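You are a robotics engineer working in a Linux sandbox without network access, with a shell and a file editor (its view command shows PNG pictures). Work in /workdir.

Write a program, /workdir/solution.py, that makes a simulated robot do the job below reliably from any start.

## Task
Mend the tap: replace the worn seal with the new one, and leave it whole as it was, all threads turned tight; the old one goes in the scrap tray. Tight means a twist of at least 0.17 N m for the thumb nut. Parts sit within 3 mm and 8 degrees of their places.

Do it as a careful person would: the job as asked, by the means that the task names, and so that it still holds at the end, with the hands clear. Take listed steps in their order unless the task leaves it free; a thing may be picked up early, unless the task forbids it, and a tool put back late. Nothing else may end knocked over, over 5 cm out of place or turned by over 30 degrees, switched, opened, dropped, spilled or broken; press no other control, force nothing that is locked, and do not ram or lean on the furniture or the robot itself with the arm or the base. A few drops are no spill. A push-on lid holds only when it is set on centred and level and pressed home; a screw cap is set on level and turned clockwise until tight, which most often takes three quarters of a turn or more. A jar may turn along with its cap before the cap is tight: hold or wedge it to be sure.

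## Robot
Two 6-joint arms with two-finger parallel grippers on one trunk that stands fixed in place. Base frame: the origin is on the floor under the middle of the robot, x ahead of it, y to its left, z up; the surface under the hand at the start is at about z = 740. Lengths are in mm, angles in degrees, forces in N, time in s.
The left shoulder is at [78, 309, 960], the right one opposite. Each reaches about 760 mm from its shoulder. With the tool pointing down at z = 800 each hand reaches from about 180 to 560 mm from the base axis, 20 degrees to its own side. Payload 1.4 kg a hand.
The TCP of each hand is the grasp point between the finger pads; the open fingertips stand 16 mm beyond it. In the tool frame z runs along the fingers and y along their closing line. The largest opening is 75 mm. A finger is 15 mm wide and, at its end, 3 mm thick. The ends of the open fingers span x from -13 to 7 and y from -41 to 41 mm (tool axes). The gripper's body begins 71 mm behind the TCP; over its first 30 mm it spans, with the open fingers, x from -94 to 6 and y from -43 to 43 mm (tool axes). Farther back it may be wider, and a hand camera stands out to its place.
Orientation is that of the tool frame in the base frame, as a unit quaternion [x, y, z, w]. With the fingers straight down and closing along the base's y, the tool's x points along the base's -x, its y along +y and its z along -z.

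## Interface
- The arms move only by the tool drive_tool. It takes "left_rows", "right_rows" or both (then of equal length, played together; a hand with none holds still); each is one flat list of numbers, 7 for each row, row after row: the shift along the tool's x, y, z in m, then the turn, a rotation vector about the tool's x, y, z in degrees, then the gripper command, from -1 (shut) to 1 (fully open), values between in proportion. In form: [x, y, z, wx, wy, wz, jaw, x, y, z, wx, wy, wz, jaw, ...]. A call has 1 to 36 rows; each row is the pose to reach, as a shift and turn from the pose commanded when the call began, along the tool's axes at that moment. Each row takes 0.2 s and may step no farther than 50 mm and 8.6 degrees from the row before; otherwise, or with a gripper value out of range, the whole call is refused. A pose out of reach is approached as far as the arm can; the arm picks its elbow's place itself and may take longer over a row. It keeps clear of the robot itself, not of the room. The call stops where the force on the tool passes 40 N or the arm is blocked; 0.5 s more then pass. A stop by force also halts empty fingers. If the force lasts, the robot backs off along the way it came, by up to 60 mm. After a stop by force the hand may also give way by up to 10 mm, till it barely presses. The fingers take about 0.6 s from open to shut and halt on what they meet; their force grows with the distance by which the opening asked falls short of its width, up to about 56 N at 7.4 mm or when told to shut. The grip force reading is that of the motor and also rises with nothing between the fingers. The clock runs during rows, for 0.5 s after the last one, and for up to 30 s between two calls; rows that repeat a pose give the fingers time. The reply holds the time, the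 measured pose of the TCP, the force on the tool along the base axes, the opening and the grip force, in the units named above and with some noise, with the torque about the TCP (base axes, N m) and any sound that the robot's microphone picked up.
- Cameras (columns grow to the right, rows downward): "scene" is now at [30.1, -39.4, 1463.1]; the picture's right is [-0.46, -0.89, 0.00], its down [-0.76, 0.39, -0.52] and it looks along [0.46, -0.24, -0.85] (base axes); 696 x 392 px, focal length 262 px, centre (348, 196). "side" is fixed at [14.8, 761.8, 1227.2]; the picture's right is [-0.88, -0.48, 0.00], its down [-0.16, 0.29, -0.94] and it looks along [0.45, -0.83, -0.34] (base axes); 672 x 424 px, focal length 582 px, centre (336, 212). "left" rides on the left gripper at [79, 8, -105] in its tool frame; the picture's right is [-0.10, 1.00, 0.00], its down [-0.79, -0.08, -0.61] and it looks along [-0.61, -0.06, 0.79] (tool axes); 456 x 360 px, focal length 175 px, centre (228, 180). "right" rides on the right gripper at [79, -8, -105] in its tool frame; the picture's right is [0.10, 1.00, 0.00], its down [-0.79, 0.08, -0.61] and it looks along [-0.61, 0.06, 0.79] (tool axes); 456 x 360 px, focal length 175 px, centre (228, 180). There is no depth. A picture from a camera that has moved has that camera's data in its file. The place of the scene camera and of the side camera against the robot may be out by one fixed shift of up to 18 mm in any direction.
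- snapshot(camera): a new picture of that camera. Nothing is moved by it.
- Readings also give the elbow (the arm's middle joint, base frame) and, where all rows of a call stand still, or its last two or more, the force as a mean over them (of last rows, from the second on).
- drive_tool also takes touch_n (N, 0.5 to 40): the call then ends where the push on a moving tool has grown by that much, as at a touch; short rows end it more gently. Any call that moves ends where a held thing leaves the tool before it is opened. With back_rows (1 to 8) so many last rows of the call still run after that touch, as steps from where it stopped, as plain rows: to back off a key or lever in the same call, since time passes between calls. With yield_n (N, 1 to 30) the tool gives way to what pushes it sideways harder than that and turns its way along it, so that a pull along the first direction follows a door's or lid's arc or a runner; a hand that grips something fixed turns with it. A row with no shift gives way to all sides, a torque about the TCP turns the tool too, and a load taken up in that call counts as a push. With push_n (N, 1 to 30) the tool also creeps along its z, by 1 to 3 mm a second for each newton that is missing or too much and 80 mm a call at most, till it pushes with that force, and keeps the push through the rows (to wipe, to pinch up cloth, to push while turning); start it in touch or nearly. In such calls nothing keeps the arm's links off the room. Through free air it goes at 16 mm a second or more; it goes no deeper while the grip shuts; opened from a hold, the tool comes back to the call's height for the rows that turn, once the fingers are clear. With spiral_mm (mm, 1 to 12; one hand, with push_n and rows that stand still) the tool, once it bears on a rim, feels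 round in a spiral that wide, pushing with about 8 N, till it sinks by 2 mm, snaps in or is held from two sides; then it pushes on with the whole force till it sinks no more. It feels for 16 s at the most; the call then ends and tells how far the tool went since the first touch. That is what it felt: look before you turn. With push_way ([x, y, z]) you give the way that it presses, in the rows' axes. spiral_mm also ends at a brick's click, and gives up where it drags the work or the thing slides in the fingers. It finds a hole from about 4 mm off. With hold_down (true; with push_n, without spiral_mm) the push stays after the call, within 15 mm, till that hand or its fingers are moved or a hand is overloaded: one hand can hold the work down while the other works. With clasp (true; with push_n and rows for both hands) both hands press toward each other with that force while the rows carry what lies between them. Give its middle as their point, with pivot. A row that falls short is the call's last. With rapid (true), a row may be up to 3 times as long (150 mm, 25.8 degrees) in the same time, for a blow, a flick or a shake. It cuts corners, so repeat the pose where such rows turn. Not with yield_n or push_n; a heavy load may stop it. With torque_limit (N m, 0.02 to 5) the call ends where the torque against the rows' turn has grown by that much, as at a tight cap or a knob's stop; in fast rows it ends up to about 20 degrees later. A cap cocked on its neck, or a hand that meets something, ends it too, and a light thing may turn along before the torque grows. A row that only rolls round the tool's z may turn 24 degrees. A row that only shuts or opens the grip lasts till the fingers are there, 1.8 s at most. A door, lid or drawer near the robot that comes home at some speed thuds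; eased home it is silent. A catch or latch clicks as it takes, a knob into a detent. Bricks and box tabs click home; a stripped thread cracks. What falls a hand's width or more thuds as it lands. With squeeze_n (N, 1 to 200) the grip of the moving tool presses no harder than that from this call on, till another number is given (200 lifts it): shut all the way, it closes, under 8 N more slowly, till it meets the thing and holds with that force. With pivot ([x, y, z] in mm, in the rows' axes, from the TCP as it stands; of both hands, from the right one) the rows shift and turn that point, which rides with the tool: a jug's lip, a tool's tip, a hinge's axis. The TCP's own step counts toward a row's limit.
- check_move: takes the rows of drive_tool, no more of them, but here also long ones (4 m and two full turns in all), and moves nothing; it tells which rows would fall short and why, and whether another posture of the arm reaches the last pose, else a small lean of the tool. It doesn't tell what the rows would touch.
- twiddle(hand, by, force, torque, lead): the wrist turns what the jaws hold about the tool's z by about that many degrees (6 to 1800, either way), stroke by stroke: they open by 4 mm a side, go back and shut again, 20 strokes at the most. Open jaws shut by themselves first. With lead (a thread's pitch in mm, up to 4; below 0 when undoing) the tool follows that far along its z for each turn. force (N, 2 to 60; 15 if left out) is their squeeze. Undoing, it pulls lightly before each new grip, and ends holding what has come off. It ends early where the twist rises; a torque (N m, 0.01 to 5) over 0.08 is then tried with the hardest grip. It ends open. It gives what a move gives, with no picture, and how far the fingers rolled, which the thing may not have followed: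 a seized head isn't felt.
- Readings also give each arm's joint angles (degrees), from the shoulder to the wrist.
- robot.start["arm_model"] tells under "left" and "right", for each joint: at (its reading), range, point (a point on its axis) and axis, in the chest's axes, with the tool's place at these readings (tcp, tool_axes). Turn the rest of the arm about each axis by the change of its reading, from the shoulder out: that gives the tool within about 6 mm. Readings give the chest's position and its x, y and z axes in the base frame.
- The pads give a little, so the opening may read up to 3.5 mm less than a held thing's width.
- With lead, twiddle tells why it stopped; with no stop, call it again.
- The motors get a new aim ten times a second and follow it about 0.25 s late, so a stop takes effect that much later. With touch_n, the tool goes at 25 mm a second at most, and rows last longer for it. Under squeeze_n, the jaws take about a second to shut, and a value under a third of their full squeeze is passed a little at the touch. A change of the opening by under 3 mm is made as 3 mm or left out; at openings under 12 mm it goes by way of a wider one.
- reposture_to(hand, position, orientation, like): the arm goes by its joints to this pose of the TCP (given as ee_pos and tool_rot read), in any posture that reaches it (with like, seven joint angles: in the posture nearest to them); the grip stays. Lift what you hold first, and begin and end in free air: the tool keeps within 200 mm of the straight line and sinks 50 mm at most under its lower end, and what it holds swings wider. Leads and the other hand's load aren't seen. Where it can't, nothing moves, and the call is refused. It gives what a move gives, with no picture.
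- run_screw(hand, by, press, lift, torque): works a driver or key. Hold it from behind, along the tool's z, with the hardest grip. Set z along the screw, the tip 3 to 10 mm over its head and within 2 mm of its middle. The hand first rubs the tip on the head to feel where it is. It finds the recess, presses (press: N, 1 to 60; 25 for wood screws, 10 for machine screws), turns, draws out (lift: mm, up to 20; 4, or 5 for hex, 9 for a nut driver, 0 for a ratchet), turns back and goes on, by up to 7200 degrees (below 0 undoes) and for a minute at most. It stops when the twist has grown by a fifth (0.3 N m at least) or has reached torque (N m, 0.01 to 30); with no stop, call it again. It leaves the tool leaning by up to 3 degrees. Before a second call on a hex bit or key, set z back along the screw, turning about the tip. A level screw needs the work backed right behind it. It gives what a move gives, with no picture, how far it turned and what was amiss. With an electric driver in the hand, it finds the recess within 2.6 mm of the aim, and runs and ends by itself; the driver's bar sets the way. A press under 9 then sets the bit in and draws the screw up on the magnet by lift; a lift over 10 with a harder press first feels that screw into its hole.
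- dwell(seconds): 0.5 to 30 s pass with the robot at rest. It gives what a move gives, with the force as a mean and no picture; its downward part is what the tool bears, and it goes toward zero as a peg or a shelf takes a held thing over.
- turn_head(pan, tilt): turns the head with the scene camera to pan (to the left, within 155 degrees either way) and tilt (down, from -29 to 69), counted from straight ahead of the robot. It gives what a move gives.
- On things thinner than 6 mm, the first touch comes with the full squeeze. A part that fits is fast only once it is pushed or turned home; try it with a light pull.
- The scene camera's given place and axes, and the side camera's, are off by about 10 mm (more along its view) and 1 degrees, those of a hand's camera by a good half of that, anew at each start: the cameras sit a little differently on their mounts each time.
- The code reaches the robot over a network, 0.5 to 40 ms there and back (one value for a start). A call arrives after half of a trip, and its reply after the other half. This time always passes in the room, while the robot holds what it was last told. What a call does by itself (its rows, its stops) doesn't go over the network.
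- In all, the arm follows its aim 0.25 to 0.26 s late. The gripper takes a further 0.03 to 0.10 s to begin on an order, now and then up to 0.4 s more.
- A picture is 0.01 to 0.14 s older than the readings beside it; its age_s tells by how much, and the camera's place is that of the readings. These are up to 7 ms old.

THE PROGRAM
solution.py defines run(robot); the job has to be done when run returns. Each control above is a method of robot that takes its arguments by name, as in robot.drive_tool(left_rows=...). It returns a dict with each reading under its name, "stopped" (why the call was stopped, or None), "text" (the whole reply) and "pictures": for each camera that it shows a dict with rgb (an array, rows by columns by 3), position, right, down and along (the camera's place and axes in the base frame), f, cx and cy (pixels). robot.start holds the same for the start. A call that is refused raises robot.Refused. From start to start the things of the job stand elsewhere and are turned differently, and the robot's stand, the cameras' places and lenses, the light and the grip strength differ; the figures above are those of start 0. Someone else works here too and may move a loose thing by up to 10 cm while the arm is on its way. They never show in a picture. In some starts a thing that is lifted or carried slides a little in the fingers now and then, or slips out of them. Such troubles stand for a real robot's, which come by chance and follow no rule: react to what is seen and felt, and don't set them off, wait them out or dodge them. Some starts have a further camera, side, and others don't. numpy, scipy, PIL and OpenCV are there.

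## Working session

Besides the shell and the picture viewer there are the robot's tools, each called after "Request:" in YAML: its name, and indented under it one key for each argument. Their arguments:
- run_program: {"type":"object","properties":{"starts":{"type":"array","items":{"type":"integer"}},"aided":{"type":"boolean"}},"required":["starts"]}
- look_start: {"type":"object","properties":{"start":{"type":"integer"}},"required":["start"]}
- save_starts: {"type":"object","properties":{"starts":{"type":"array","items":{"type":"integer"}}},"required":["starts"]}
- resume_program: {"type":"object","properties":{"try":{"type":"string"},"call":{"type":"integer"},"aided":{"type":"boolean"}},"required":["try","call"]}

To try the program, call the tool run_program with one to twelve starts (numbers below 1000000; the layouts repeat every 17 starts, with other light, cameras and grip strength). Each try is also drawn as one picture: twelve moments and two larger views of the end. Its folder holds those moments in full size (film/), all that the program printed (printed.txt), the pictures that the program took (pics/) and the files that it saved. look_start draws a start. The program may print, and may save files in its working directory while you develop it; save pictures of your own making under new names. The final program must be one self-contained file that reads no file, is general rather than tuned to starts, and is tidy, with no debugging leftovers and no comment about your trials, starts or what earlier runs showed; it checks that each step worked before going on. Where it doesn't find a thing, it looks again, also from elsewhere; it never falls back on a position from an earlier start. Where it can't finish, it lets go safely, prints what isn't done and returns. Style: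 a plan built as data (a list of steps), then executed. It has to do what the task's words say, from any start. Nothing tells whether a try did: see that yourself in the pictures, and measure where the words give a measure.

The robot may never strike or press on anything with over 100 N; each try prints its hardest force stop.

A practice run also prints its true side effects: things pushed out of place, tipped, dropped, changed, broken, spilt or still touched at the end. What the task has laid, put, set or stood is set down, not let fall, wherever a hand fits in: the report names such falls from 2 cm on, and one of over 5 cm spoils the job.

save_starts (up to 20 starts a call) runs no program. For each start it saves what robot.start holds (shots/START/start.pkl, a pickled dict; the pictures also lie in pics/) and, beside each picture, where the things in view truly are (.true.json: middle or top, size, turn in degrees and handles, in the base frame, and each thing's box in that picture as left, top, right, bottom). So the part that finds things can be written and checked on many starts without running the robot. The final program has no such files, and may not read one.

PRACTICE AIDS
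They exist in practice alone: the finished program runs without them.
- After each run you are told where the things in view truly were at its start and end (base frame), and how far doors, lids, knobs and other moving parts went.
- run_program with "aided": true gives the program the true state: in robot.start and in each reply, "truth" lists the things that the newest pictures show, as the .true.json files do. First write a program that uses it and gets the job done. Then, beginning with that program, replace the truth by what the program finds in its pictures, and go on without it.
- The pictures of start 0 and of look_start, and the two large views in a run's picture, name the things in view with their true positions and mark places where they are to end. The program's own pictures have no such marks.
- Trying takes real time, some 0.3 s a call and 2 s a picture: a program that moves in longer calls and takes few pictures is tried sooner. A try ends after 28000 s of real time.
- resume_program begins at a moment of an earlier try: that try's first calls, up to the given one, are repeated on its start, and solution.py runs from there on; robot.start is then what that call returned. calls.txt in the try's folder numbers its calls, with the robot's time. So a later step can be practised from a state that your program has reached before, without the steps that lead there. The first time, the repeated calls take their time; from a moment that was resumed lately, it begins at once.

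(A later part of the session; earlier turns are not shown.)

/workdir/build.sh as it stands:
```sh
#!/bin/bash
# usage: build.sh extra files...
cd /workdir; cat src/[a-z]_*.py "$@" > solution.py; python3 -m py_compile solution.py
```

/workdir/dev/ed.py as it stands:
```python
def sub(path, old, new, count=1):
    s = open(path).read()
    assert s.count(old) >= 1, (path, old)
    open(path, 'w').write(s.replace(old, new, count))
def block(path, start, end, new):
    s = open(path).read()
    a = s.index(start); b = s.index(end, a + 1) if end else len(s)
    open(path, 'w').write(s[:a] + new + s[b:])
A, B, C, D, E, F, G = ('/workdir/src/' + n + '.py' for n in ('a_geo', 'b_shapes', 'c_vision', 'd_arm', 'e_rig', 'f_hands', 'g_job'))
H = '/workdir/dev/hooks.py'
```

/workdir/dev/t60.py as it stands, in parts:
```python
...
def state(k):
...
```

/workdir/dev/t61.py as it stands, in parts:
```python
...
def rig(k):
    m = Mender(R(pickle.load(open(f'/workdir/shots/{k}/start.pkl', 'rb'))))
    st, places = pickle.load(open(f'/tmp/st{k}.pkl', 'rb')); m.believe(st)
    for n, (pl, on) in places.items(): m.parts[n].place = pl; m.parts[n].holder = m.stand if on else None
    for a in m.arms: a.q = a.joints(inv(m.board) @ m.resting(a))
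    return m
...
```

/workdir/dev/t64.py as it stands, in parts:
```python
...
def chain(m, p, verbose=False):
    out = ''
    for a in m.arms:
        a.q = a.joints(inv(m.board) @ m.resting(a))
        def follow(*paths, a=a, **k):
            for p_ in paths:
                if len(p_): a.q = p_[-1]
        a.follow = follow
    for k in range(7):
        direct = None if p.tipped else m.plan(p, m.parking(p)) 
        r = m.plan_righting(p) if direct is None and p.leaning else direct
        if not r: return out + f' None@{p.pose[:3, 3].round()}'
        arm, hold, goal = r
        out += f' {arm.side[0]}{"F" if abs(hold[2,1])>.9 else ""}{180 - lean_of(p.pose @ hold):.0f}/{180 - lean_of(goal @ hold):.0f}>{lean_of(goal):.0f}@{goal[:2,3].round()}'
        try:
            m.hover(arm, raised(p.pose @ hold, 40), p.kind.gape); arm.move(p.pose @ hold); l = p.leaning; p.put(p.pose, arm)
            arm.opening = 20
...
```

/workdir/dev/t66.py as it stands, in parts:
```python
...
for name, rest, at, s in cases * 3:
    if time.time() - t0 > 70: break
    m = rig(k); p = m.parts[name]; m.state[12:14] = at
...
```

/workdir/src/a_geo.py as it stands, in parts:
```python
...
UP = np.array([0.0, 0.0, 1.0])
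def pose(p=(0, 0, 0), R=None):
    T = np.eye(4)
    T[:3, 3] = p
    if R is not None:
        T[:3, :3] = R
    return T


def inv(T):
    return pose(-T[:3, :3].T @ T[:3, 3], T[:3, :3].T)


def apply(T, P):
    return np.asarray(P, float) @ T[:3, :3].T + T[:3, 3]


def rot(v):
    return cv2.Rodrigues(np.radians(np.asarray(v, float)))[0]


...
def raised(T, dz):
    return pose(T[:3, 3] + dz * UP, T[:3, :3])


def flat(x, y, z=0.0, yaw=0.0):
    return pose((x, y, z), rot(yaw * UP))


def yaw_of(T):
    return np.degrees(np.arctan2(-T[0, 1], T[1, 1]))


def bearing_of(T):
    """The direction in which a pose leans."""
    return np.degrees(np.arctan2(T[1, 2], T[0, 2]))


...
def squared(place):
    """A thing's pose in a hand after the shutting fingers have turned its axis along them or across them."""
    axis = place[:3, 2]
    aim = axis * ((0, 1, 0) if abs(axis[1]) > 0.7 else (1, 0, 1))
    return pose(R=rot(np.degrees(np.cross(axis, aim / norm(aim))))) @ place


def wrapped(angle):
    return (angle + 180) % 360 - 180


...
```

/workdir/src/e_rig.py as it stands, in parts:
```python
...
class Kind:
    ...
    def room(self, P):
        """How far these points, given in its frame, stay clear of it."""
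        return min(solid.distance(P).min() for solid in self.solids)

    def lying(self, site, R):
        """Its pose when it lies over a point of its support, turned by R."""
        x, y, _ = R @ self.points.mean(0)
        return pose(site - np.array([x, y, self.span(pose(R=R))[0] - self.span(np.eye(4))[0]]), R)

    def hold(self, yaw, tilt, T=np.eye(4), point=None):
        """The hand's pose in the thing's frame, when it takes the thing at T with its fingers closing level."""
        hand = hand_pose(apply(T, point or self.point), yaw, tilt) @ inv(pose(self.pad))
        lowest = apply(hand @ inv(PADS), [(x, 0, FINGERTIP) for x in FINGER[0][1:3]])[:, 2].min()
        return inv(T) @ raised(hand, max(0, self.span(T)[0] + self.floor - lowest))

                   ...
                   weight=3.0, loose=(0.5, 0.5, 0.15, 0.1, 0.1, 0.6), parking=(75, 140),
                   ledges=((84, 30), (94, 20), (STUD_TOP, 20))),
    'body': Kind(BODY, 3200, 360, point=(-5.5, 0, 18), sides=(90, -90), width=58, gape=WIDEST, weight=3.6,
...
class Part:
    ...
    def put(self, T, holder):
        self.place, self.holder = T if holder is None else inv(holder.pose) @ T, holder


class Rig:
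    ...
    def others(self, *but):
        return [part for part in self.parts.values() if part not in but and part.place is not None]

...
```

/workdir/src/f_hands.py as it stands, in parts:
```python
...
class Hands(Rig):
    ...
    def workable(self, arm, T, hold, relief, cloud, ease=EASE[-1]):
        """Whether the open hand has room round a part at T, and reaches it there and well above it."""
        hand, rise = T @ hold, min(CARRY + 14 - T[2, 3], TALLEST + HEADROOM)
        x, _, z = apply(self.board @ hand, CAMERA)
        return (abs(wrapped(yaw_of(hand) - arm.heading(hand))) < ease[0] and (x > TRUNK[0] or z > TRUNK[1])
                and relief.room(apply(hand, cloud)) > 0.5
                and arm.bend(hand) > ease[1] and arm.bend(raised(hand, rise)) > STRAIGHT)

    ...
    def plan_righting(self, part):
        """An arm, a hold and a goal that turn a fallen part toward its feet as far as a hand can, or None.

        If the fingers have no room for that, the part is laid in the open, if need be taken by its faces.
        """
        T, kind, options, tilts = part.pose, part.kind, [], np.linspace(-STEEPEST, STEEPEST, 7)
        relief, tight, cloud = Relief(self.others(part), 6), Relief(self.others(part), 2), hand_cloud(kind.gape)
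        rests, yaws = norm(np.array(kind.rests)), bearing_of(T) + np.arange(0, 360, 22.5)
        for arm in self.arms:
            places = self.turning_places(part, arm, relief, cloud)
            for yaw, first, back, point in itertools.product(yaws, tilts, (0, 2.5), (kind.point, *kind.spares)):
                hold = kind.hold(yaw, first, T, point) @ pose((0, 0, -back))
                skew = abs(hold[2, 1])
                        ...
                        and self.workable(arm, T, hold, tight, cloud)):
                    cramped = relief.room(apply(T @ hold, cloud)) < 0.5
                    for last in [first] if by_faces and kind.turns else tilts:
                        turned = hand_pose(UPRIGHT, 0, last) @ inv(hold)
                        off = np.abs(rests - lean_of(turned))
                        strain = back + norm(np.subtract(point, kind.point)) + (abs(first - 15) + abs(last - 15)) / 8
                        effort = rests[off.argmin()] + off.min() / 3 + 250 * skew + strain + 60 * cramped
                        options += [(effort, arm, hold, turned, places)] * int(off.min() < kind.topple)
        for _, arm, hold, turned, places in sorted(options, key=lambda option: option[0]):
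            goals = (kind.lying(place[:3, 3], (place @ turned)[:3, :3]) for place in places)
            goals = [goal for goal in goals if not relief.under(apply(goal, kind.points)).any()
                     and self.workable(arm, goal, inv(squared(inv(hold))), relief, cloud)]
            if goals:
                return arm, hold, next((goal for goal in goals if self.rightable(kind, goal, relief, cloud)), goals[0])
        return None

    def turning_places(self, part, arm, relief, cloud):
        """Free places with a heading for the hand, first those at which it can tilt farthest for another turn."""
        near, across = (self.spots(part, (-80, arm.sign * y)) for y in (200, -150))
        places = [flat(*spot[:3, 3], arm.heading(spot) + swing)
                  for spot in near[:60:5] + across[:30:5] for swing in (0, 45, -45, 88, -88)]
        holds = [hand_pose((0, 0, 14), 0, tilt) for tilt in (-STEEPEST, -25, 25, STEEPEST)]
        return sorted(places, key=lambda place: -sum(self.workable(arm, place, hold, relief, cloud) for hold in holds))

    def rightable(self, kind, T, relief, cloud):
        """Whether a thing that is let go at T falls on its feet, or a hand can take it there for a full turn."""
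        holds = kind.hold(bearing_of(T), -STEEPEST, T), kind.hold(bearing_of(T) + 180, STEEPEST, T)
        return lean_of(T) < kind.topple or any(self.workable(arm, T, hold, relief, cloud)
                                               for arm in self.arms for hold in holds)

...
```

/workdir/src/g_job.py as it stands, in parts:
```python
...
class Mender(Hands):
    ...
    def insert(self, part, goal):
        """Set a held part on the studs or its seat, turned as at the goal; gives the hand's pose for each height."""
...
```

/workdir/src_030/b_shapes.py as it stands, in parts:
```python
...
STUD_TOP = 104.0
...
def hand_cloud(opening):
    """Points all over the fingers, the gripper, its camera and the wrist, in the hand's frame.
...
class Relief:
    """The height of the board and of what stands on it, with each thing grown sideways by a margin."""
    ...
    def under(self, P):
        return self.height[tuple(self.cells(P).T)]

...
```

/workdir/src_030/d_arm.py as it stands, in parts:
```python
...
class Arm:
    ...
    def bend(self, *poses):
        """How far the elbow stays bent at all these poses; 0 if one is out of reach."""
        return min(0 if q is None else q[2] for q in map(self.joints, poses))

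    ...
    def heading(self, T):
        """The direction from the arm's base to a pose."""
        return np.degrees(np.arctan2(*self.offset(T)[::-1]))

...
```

```bash
cd /workdir/dev && export OMP_NUM_THREADS=1 && cat > t67.py <<'EOF'
from t64 import *
m = rig(151); p = m.parts['flange']; m.state[12:14] = eval(sys.argv[1]); kind = p.kind
print({k: v.pose[:3, 3].round() for k, v in m.parts.items()})
p.put(kind.lying(np.array([75., -161, 0]), rot(-65 * UP) @ rot((0, 106, 0))), None)
relief, cloud = Relief(m.others(p), 6), hand_cloud(kind.gape); arm = m.right
places = m.turning_places(p, arm, relief, cloud); seen = set()
for place in places[:40]:
    out = []
    for flip in 0, 180:
        T = kind.lying(place[:3, 3], (place @ flat(0, 0, 0, flip))[:3, :3] @ rot((0, 106, 0))); U = kind.lying(place[:3, 3], (place @ flat(0, 0, 0, flip))[:3, :3] @ rot((0, 30, 0)))
        for X, tilt in ((T, 38 if flip else -38), (U, -38 if flip else 38)):
            hand = X @ kind.hold(yaw_of(place), tilt, X)
            out.append(f"{'free' if not relief.under(apply(X, kind.points)).any() else 'BUSY'} {tilt} r{relief.room(apply(hand, cloud)):.0f} b{arm.bend(hand):.0f}/{arm.bend(raised(hand, 74)):.0f} {m.workable(arm, X, inv(X) @ hand, relief, cloud)}")
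    print(place[:2, 3], round(yaw_of(place)), ' | '.join(out))
EOF
(python3 t67.py 472,-50 > /tmp/o1 2>&1 & python3 t67.py 422,0 > /tmp/o2 2>&1; wait); head -30 /tmp/o1; head -24 /tmp/o2
```

```text
{'stand': array([-0., -2.,  0.]), 'tray': array([   0., -265.,    0.]), 'new seal': array([-10., 199.,   0.]), 'worn seal': array([-0., -2., 46.]), 'body': array([-0., -2., 50.]), 'flange': array([78., 53., 26.]), 'left nut': array([-89., 178.,   0.]), 'right nut': array([ -87., -179.,    0.])}
[   0. -150.] 14 BUSY -38 r-173 b0/0 False | BUSY 38 r33 b124/118 True | free 38 r4 b131/126 True | BUSY -38 r-118 b0/0 False
[  15. -165.] 11 BUSY -38 r-185 b0/0 False | BUSY 38 r33 b121/115 True | BUSY 38 r-0 b128/124 False | BUSY -38 r-131 b0/0 False
[  15. -165.] -34 BUSY -38 r-159 b0/0 False | BUSY 38 r33 b110/104 True | BUSY 38 r4 b115/110 True | BUSY -38 r-100 b0/0 False
[  45. -165.] 10 BUSY -38 r-232 b0/0 False | BUSY 38 r33 b113/107 True | free 38 r-0 b120/116 False | BUSY -38 r-179 b0/0 False
[-15. 120.] -2 BUSY -38 r-161 b0/0 False | BUSY 38 r33 b74/66 True | BUSY 38 r4 b80/75 True | BUSY -38 r-96 b0/0 False
[-45. 120.] 45 BUSY -38 r-3 b0/0 False | BUSY 38 r33 b96/90 True | BUSY 38 r4 b103/99 True | BUSY -38 r28 b0/0 False
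[-45. 120.] 0 BUSY -38 r-1 b0/0 False | BUSY 38 r33 b82/76 True | BUSY 38 r4 b88/83 True | BUSY -38 r14 b0/0 False
[-15. 120.] -2 BUSY -38 r-161 b0/0 False | BUSY 38 r33 b74/66 True | BUSY 38 r4 b80/75 True | BUSY -38 r-96 b0/0 False
[  0. 120.] -3 BUSY -38 r-173 b0/0 False | BUSY 38 r33 b69/61 True | BUSY 38 r4 b75/70 True | BUSY -38 r-120 b0/0 False
[   0. -150.] 59 free -38 r-65 b0/0 False | BUSY 38 r22 b114/107 True | free 38 r4 b118/113 True | BUSY -38 r-41 b0/0 False
[   0. -150.] -31 free -38 r-135 b0/0 False | free 38 r21 b114/107 True | BUSY 38 r-26 b118/113 False | BUSY -38 r12 b0/0 False
[   0. -150.] 102 free -38 r-92 b70/68 False | free 38 r22 b85/77 True | free 38 r-7 b84/79 False | free -38 r-61 b74/69 False
[   0. -135.] 16 BUSY -38 r-171 b0/0 False | BUSY 38 r26 b123/117 True | BUSY 38 r4 b130/125 True | BUSY -38 r-108 b0/0 False
[   0. -135.] 61 free -38 r-86 b0/0 False | free 38 r22 b113/106 True | BUSY 38 r-3 b117/112 False | BUSY -38 r-63 b0/0 False
[   0. -135.] 104 free -38 r-94 b68/66 False | free 38 r22 b83/76 True | free 38 r-7 b83/77 False | free -38 r-63 b72/68 False
[  30. -135.] 15 free -38 r-208 b0/0 False | BUSY 38 r21 b115/110 True | BUSY 38 r4 b122/118 True | BUSY -38 r-155 b0/0 False
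[  30. -135.] 60 free -38 r-41 b0/0 False | free 38 r22 b104/98 True | free 38 r-7 b109/104 False | BUSY -38 r-31 b0/0 False
[  30. -135.] 103 free -38 r-92 b53/50 False | free 38 r22 b72/63 True | free 38 r-7 b71/65 False | free -38 r-50 b58/53 False
[  15. -165.] 56 BUSY -38 r-27 b0/0 False | BUSY 38 r22 b110/104 True | free 38 r-6 b115/110 False | free -38 r-16 b0/0 False
[  15. -165.] 99 free -38 r-80 b64/62 False | BUSY 38 r22 b80/73 True | free 38 r-3 b80/74 False | free -38 r-55 b69/64 False
[  45. -165.] 55 free -38 r-117 b0/0 False | free 38 r22 b102/95 True | free 38 r-7 b106/102 False | free -38 r33 b0/0 False
[  45. -165.] 98 free -38 r-91 b48/45 False | BUSY 38 r22 b68/59 True | free 38 r-3 b67/61 False | free -38 r-36 b54/48 False
[ 15. 135.] 42 BUSY -38 r-129 b0/0 False | BUSY 38 r33 b76/69 True | BUSY 38 r-36 b85/81 False | BUSY -38 r35 b0/0 False
[ 15. 135.] -3 BUSY -38 r-196 b0/0 False | BUSY 38 r33 b58/48 True | BUSY 38 r4 b66/60 True | BUSY -38 r-143 b0/0 False
[ 15. 135.] 42 BUSY -38 r-129 b0/0 False | BUSY 38 r33 b76/69 True | BUSY 38 r-36 b85/81 False | BUSY -38 r35 b0/0 False
[ 15. 135.] -3 BUSY -38 r-196 b0/0 False | BUSY 38 r33 b58/48 True | BUSY 38 r4 b66/60 True | BUSY -38 r-143 b0/0 False
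[  0. 135.] 43 BUSY -38 r-1 b0/0 False | BUSY 38 r14 b80/74 True | BUSY 38 r-36 b89/85 False | BUSY -38 r27 b0/0 False
[  0. 135.] -2 BUSY -38 r-173 b0/0 False | BUSY 38 r33 b64/55 True | BUSY 38 r4 b71/65 True | BUSY -38 r-120 b0/0 False
[ 30. 135.] 41 BUSY -38 r-159 b0/0 False | BUSY 38 r33 b71/63 True | BUSY 38 r-16 b80/76 False | BUSY -38 r-100 b0/0 False
{'stand': array([-0., -2.,  0.]), 'tray': array([   0., -265.,    0.]), 'new seal': array([-10., 199.,   0.]), 'worn seal': array([-0., -2., 46.]), 'body': array([-0., -2., 50.]), 'flange': array([78., 53., 26.]), 'left nut': array([-89., 178.,   0.]), 'right nut': array([ -87., -179.,    0.])}
[   0. -150.] 22 BUSY -38 r-159 b0/0 False | BUSY 38 r33 b133/126 True | free 38 r4 b139/134 True | BUSY -38 r-106 b0/0 False
[   0. -135.] 24 BUSY -38 r-159 b0/0 False | BUSY 38 r33 b131/125 True | BUSY 38 r4 b137/133 True | BUSY -38 r-96 b0/0 False
[  15. -165.] 20 BUSY -38 r-185 b0/0 False | BUSY 38 r33 b130/124 True | BUSY 38 r-6 b137/132 False | BUSY -38 r-129 b0/0 False
[  15. -165.] -25 BUSY -38 r-173 b0/0 False | BUSY 38 r33 b120/114 True | BUSY 38 r-8 b124/119 False | BUSY -38 r-118 b0/0 False
[  45. -165.] 18 BUSY -38 r-220 b0/0 False | BUSY 38 r33 b123/117 True | free 38 r-6 b129/125 False | BUSY -38 r-167 b0/0 False
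[  45. -165.] 106 BUSY -38 r-85 b67/65 False | BUSY 38 r32 b83/76 True | free 38 r-0 b82/77 False | free -38 r-36 b72/67 False
[ 15. 135.] 49 BUSY -38 r5 b0/0 False | BUSY 38 r31 b75/68 True | BUSY 38 r-36 b84/80 False | BUSY -38 r35 b0/0 False
[ 15. 135.] 49 BUSY -38 r5 b0/0 False | BUSY 38 r31 b75/68 True | BUSY 38 r-36 b84/80 False | BUSY -38 r35 b0/0 False
[-15. 120.] 5 BUSY -38 r-149 b0/0 False | BUSY 38 r33 b73/65 True | BUSY 38 r4 b79/74 True | BUSY -38 r-96 b0/0 False
[-45. 120.] 53 BUSY -38 r-2 b0/0 False | BUSY 38 r32 b94/88 True | BUSY 38 r4 b102/98 True | BUSY -38 r29 b0/0 False
[-45. 120.] 8 BUSY -38 r5 b0/0 False | BUSY 38 r33 b80/73 True | BUSY 38 r4 b86/81 True | BUSY -38 r35 b0/0 False
[-15. 120.] 5 BUSY -38 r-149 b0/0 False | BUSY 38 r33 b73/65 True | BUSY 38 r4 b79/74 True | BUSY -38 r-96 b0/0 False
[  0. 120.] 4 BUSY -38 r-173 b0/0 False | BUSY 38 r33 b68/60 True | BUSY 38 r4 b75/70 True | BUSY -38 r-120 b0/0 False
[   0. -150.] 67 free -38 r-93 b0/0 False | free 38 r22 b122/116 True | free 38 r-7 b126/121 False | free -38 r-62 b0/0 False
[   0. -150.] -23 free -38 r-159 b0/0 False | BUSY 38 r21 b122/116 True | BUSY 38 r-35 b126/121 False | BUSY -38 r-106 b0/0 False
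[   0. -150.] 110 free -38 r-93 b82/80 False | free 38 r22 b96/89 True | free 38 r-7 b95/90 False | free -38 r-62 b86/82 False
[   0. -135.] 69 free -38 r-94 b0/0 False | free 38 r22 b121/114 True | BUSY 38 r-7 b125/120 False | BUSY -38 r-63 b0/0 False
[   0. -135.] 112 free -38 r-94 b80/78 False | free 38 r22 b94/87 True | free 38 r-7 b93/88 False | free -38 r-63 b84/80 False
[  30. -135.] 23 free -38 r-196 b0/0 False | BUSY 38 r26 b124/118 True | BUSY 38 r4 b130/126 True | BUSY -38 r-143 b0/0 False
[  30. -135.] 68 free -38 r-65 b0/0 False | free 38 r22 b113/107 True | free 38 r-7 b117/113 False | free -38 r-36 b0/0 False
[  30. -135.] -22 BUSY -38 r-196 b0/0 False | BUSY 38 r14 b113/107 True | free 38 r-31 b117/113 False | BUSY -38 r-143 b0/0 False
[  30. -135.] 111 free -38 r-72 b69/67 False | free 38 r22 b84/77 True | free 38 r4 b84/78 True | free -38 r-46 b73/69 False
[  15. -165.] 65 BUSY -38 r-65 b0/0 False | BUSY 38 r22 b120/114 True | free 38 r-7 b124/119 False | free -38 r-50 b0/0 False
```

```bash
cd /workdir && export OMP_NUM_THREADS=1 && cat > /tmp/e4.py <<'EOF'
import sys; sys.path.insert(0, '/workdir/dev')
from ed import *
sub(E, "                   ledges=((84, 30), (94, 20), (STUD_TOP, 20))),", "                   ledges=((84, 30), (94, 20), (STUD_TOP, 20)), topple=46),")
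EOF
python3 /tmp/e4.py; cd dev; sed -i 's/> 70: break/> 50: break/; s/^cases = .*/cases = [("flange", 1, (472, -50), -1), ("flange", 1, (422, 0), -1), ("flange", 1, (472, 100), 1)]/' t66.py; sed -i 's/for k in range(7):/for k in range(4):/' t64.py
(timeout 90 python3 t66.py 151 > /tmp/o151 2>&1 &  timeout 90 python3 t66.py 144 > /tmp/o144 2>&1; wait); cat /tmp/o151 /tmp/o144
```

```text
 lF25/25>106@[-52. 271.] l38/38>30@[-75. 282.] l20/20>0@[ 45. 135.] OK
(472, -50) flange 1 [  75. -161.    0.] -65  r13/13>106@[ -12. -170.] r13/13>106@[ -12. -170.] r13/13>106@[ -12. -170.] r13/13>106@[ -12. -170.] loops
(422, 0) flange 1 [  89. -131.    0.] 43  r13/13>106@[ -21. -141.] r13/13>106@[ -21. -141.] r13/13>106@[ -21. -141.] r13/13>106@[ -21. -141.] loops
(472, 100) flange 1 [ 33. 120.   0.] -132  l13/13>106@[-80. 247.] l38/38>30@[-73. 258.] l20/20>0@[ 45. 135.] OK
(472, -50) flange 1 [  56. -142.    0.] 162  r25/38>43@[   4. -166.] r20/20>0@[  45. -150.] OK
 l25/38>12@[-45. 235.] l20/20>0@[ 45. 150.] OK
(472, -50) flange 1 [  39. -150.    0.] -115  r25/38>43@[   4. -166.] r20/20>0@[  45. -150.] OK
(422, 0) flange 1 [  44. -131.    0.] 95  r25/25>106@[   9. -144.] r13/13>106@[   9. -144.] r13/13>106@[   9. -144.] r13/13>106@[   9. -144.] loops
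(472, 100) flange 1 [ 66. 108.   0.] 70  l0/0>106@[-43. 217.] l38/38>30@[-43. 258.] l20/20>0@[ 45. 150.] OK
(472, -50) flange 1 [  93. -144.    0.] -14  rF13/13>106@[  41. -142.] r38/38>30@[   3. -162.] r20/20>0@[  45. -150.] OK
```

```bash
cd /workdir && export OMP_NUM_THREADS=1 && cp -r src src_031a && cat > /tmp/e5.py <<'EOF'
import sys; sys.path.insert(0, '/workdir/dev')
from ed import *
block(F, "        for _, arm, hold, turned, places in sorted(options", "    def turning_places", '''        detours = []
        for _, arm, hold, turned, places in sorted(options, key=lambda option: option[0]):
            for goal in (kind.lying(place[:3, 3], (place @ turned)[:3, :3]) for place in places):
                if (not relief.under(apply(goal, kind.points)).any()
                        and self.workable(arm, goal, inv(squared(inv(hold))), relief, cloud)):
                    if self.rightable(kind, goal, relief, cloud):
                        return arm, hold, goal
                    detours.append((abs(wrapped(bearing_of(goal) - arm.heading(goal))), (arm, hold, goal)))
            if len(detours) > 300:
                break
        return max(detours, key=lambda detour: detour[0], default=(0, None))[1]

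''')
sub(F, "        If the fingers have no room for that, the part is laid in the open, if need be taken by its faces.\n",
 "        If the fingers have no room for that, the part is laid in the open, if need be taken by its faces. Where no\n        place allows a full turn next, it is laid with its top toward the arm.\n")
EOF
python3 /tmp/e5.py; awk 'length>120{print FILENAME": "FNR}' src/*.py; cd dev; sed -i 's/^cases = .*/cases = [("flange", 1, (472, -50), -1), ("flange", 1, (422, 0), -1), ("left nut", 3, (472, 100), 1), ("right nut", 2, (472, 100), 1)]/; s/> 50: break/> 45: break/' t66.py; sed -i 's/for k in range(4):/for k in range(5):/' t64.py
(timeout 80 python3 t66.py 151 > /tmp/o151 2>&1 &  timeout 80 python3 t66.py 144 > /tmp/o144 2>&1; wait); cat /tmp/o151 /tmp/o144
```

```text
 lF25/25>106@[-52. 271.] l38/38>30@[-75. 282.] l20/20>0@[ 45. 135.] OK
(472, -50) flange 1 [  75. -161.    0.] -65  r38/38>37@[  12. -159.] r20/20>0@[  45. -150.] OK
(422, 0) flange 1 [  89. -131.    0.] 43  r13/0>119@[  21. -116.] r38/38>30@[   5. -161.] r20/20>0@[  45. -150.] OK
(472, 100) left nut 3 [-91.  98.   0.] 136  l38/38>104@[-90. 203.] l38/38>14@[-90. 197.] l20/20>0@[-90. 180.] OK
(472, 100) right nut 2 [-102.  111.    0.] -64  l13/13>90@[-74. 232.] l38/38>14@[-75. 238.] l20/20>0@[-45. 135.] OK
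(472, -50) flange 1 [  56. -142.    0.] 162  r25/38>43@[   4. -166.] r20/20>0@[  45. -150.] OK
(422, 0) flange 1 [  52. -154.    0.] -57  r25/38>43@[  -6. -165.] r20/20>0@[  45. -150.] OK
 l25/38>12@[-45. 235.] l20/20>0@[ 45. 150.] OK
(472, -50) flange 1 [  39. -150.    0.] -115  r25/38>43@[   4. -166.] r20/20>0@[  45. -150.] OK
(422, 0) flange 1 [  44. -131.    0.] 95  r25/0>131@[  22. -119.] r38/38>30@[   5. -161.] r20/20>0@[  45. -150.] OK
(472, 100) left nut 3 [-62. 128.   0.] 0  l38/38>104@[-91. 278.] l38/38>14@[-90. 272.] l20/20>0@[-45. 135.] OK
(472, 100) right nut 2 [-23. 127.   0.] 70  lF25/13>90@[-52. 271.] l38/38>14@[-60. 272.] l20/20>0@[-45. 225.] OK
(472, -50) flange 1 [  93. -144.    0.] -14  rF13/13>106@[  41. -142.] r38/38>30@[   3. -162.] r20/20>0@[  45. -150.] OK
```

```bash
cd /workdir && ./build.sh && cp solution.py final_031.py && rm -rf src_031 && cp -r src src_031 && (python3 -m pyflakes solution.py 2>&1 | head); diff final_030.py final_031.py | head -230
```

```text
python3.13: No module named pyflakes
95a96,100
> def bearing_of(T):
>     """The direction in which a pose leans."""
>     return np.degrees(np.arctan2(T[1, 2], T[0, 2]))
> 
> 
104a110,116
> def squared(place):
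>     """A thing's pose in a hand after the shutting fingers have turned its axis along them or across them."""
>     axis = place[:3, 2]
>     aim = axis * ((0, 1, 0) if abs(axis[1]) > 0.7 else (1, 0, 1))
>     return pose(R=rot(np.degrees(np.cross(axis, aim / norm(aim))))) @ place
> 
> 
800a813
> NARROWEST = 4.0  # fingers that shut farther than this are empty
811a825
>     leans: tuple = ()  # further turns in which it can stay if it is propped
815c829
<     spare: float = 0  # how much farther up its axis it can be taken as well
---
>     spares: tuple = ()  # further points at which it can be taken when it has fallen
819a834
>     thickness: float = 0  # between the faces by which it can be taken when it lies on its edge
832d846
<         self.height = self.points[:, 2].max()
838a853,856
>     def room(self, P):
>         """How far these points, given in its frame, stay clear of it."""
>         return min(solid.distance(P).min() for solid in self.solids)
> 
844c862
<     def hold(self, yaw, tilt, T=np.eye(4), up=0):
---
>     def hold(self, yaw, tilt, T=np.eye(4), point=None):
846c864
<         hand = hand_pose(apply(T, self.point + up * UP), yaw, tilt) @ inv(pose(self.pad))
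---
>         hand = hand_pose(apply(T, point or self.point), yaw, tilt) @ inv(pose(self.pad))
853c871
<             return self.height, self.height / 2 * UP
---
>             return self.thickness, self.thickness / 2 * UP
857,858c875,876
< SEAL_KIND = dict(rests=(UPRIGHT, (0, 90, 0)), point=(0, 0, 5), pad=(1.7, 0, 7), floor=5.2, width=36, gape=52,
<                  squeeze=45, play=0, sink=-1, push=(18, 24), pull=22)
---
> SEAL_KIND = dict(rests=(UPRIGHT, (0, 90, 0)), point=(0, 0, 5), pad=(1.7, 0, 7), floor=5.2, width=36, thickness=11.6,
>                  gape=52, squeeze=45, play=0, sink=-1, push=(18, 24), pull=22)
863c881
<                 point=(0, 0, 11), floor=2.5, width=24, gape=42, squeeze=45, weight=0.4,
---
>                 point=(0, 0, 11), floor=2.5, width=24, thickness=16, gape=42, squeeze=45, weight=0.4,
865,867c883,886
<     'flange': Kind(FLANGE, 5000, 180, rests=(UPRIGHT, (0, 106, 0)), point=(0, 0, 38), spare=11, width=18,
<                    gape=42, weight=3.0, loose=(0.5, 0.5, 0.15, 0.1, 0.1, 0.6), parking=(75, 140),
<                    ledges=((84, 30), (94, 20), (STUD_TOP, 20))),
---
>     'flange': Kind(FLANGE, 5000, 180, rests=(UPRIGHT, (0, 106, 0)), leans=((0, 20, 0), (0, 36, 0), (11, 0, 0)),
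>                    point=(0, 0, 38), spares=((0, 0, 49), (0, 32, 5), (0, -32, 5)), width=18, thickness=9.7, gape=42,
>                    weight=3.0, loose=(0.5, 0.5, 0.15, 0.1, 0.1, 0.6), parking=(75, 140),
>                    ledges=((84, 30), (94, 20), (STUD_TOP, 20)), topple=46),
893a913,916
>     def leaning(self):
>         return lean_of(self.pose) > 8
> 
>     @property
903c926
<         return isinstance(self.holder, Arm) and self.holder.opening > 6
---
>         return isinstance(self.holder, Arm) and self.holder.opening > NARROWEST
1081a1105
> STEEPEST = 38.0  # how far a hand tilts either way to stand a part up
1187c1211
<         finds = [self.search(part, *sight, [rest]) for sight in sights for rest in part.kind.rests]
---
>         finds = [self.search(part, *sight, [rest]) for sight in sights for rest in part.kind.rests + part.kind.leans]
1243c1267
<                     or self.find(part, *sight, part.kind.rests) and self.identify(part, sight)
---
>                     or self.find(part, *sight, part.kind.rests + part.kind.leans) and self.identify(part, sight)
1383c1407,1408
<         If the fingers have no room for that, the part is taken by its faces and laid in the open.
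---
>         If the fingers have no room for that, the part is laid in the open, if need be taken by its faces. Where no
>         place allows a full turn next, it is laid with its top toward the arm.
1385c1410
<         T, kind, options, tilts = part.pose, part.kind, [], np.linspace(-38, 38, 7)
---
>         T, kind, options, tilts = part.pose, part.kind, [], np.linspace(-STEEPEST, STEEPEST, 7)
1387c1412
<         rests, yaws = norm(np.array(kind.rests)), np.degrees(np.arctan2(T[1, 2], T[0, 2])) + np.arange(0, 360, 22.5)
---
>         rests, yaws = norm(np.array(kind.rests)), bearing_of(T) + np.arange(0, 360, 22.5)
1390,1393c1415,1420
<             for yaw, first, back, up in itertools.product(yaws, tilts, (0, 2.5), {0, kind.spare}):
<                 hold = kind.hold(yaw, first, T, up) @ pose((0, 0, -back))
<                 skew, near = abs(hold[2, 1]), min(solid.distance(apply(hold, cloud)).min() for solid in part.solids)
<                 if not 0.46 < skew < 0.98 and near > 1 and self.workable(arm, T, hold, tight, cloud):
---
>             for yaw, first, back, point in itertools.product(yaws, tilts, (0, 2.5), (kind.point, *kind.spares)):
>                 hold = kind.hold(yaw, first, T, point) @ pose((0, 0, -back))
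>                 skew = abs(hold[2, 1])
>                 by_faces = skew > 0.95 and point[2] < kind.thickness
>                 if ((skew < 0.46 or by_faces) and kind.room(apply(hold, cloud)) > 1
>                         and self.workable(arm, T, hold, tight, cloud)):
1395c1422
<                     for last in tilts:
---
>                     for last in [first] if by_faces and kind.turns else tilts:
1398,1399c1425,1426
<                         strain = back + up + (abs(first - 15) + abs(last - 15)) / 8 + 60 * cramped
<                         effort = rests[off.argmin()] + off.min() / 3 + 250 * skew + strain
---
>                         strain = back + norm(np.subtract(point, kind.point)) + (abs(first - 15) + abs(last - 15)) / 8
>                         effort = rests[off.argmin()] + off.min() / 3 + 250 * skew + strain + 60 * cramped
1400a1428
>         detours = []
1402,1406c1430,1438
<             for place in places:
<                 goal = kind.lying(place[:3, 3], (place @ turned)[:3, :3])
<                 if self.workable(arm, goal, hold, relief, cloud):
<                     return arm, hold, goal
<         return None
---
>             for goal in (kind.lying(place[:3, 3], (place @ turned)[:3, :3]) for place in places):
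>                 if (not relief.under(apply(goal, kind.points)).any()
>                         and self.workable(arm, goal, inv(squared(inv(hold))), relief, cloud)):
>                     if self.rightable(kind, goal, relief, cloud):
>                         return arm, hold, goal
>                     detours.append((abs(wrapped(bearing_of(goal) - arm.heading(goal))), (arm, hold, goal)))
>             if len(detours) > 300:
>                 break
>         return max(detours, key=lambda detour: detour[0], default=(0, None))[1]
1409a1442
>         near, across = (self.spots(part, (-80, arm.sign * y)) for y in (200, -150))
1411,1412c1444,1445
<                   for spot in self.spots(part, (-80, arm.sign * 200))[:60:5] for swing in (0, 45, -45, 88, -88)]
<         holds = [hand_pose((0, 0, 14), 0, tilt) for tilt in (-38, -25, 25, 38)]
---
>                   for spot in near[:60:5] + across[:30:5] for swing in (0, 45, -45, 88, -88)]
>         holds = [hand_pose((0, 0, 14), 0, tilt) for tilt in (-STEEPEST, -25, 25, STEEPEST)]
1414a1448,1453
>     def rightable(self, kind, T, relief, cloud):
>         """Whether a thing that is let go at T falls on its feet, or a hand can take it there for a full turn."""
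>         holds = kind.hold(bearing_of(T), -STEEPEST, T), kind.hold(bearing_of(T) + 180, STEEPEST, T)
>         return lean_of(T) < kind.topple or any(self.workable(arm, T, hold, relief, cloud)
>                                                for arm in self.arms for hold in holds)
> 
1489c1528
<         mounted, z = part.holder is self.stand, part.pose[2, 3]
---
>         mounted, leaning, z = part.holder is self.stand, part.leaning, part.pose[2, 3]
1490a1530,1531
>         if leaning:
>             part.place = squared(part.place)
1554c1595
<         if not self.load_of(arm) and arm.jaw == 0 and arm.opening > 5:
---
>         if not self.load_of(arm) and arm.jaw == 0 and arm.opening > NARROWEST:
1760c1801
<         A part that has fallen over is first stood up again.
---
>         A part that has fallen over, or leans too far for that, is first stood up again.
1763,1764c1804,1805
<             tipped = part.tipped
<             plan = self.plan_righting(part) if tipped else self.plan(part, goals(), **options)
---
>             direct = None if part.tipped else self.plan(part, goals(), **options)
>             plan = self.plan_righting(part) if direct is None and part.leaning else direct
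1768c1809
<                 if not tipped:
---
>                 if direct:
1881,1882c1922,1923
<         if (part.tipped or part.pose[2, 3] > 2.5) and not self.stow(part):
<             raise Trouble(f'there is no way to put the {part.name} aside')
---
>         if (part.leaning or part.pose[2, 3] > 2.5) and not self.stow(part) and part.pose[2, 3] > 40:
>             raise Trouble(f'there is no way to get the {part.name} off the tap')
```

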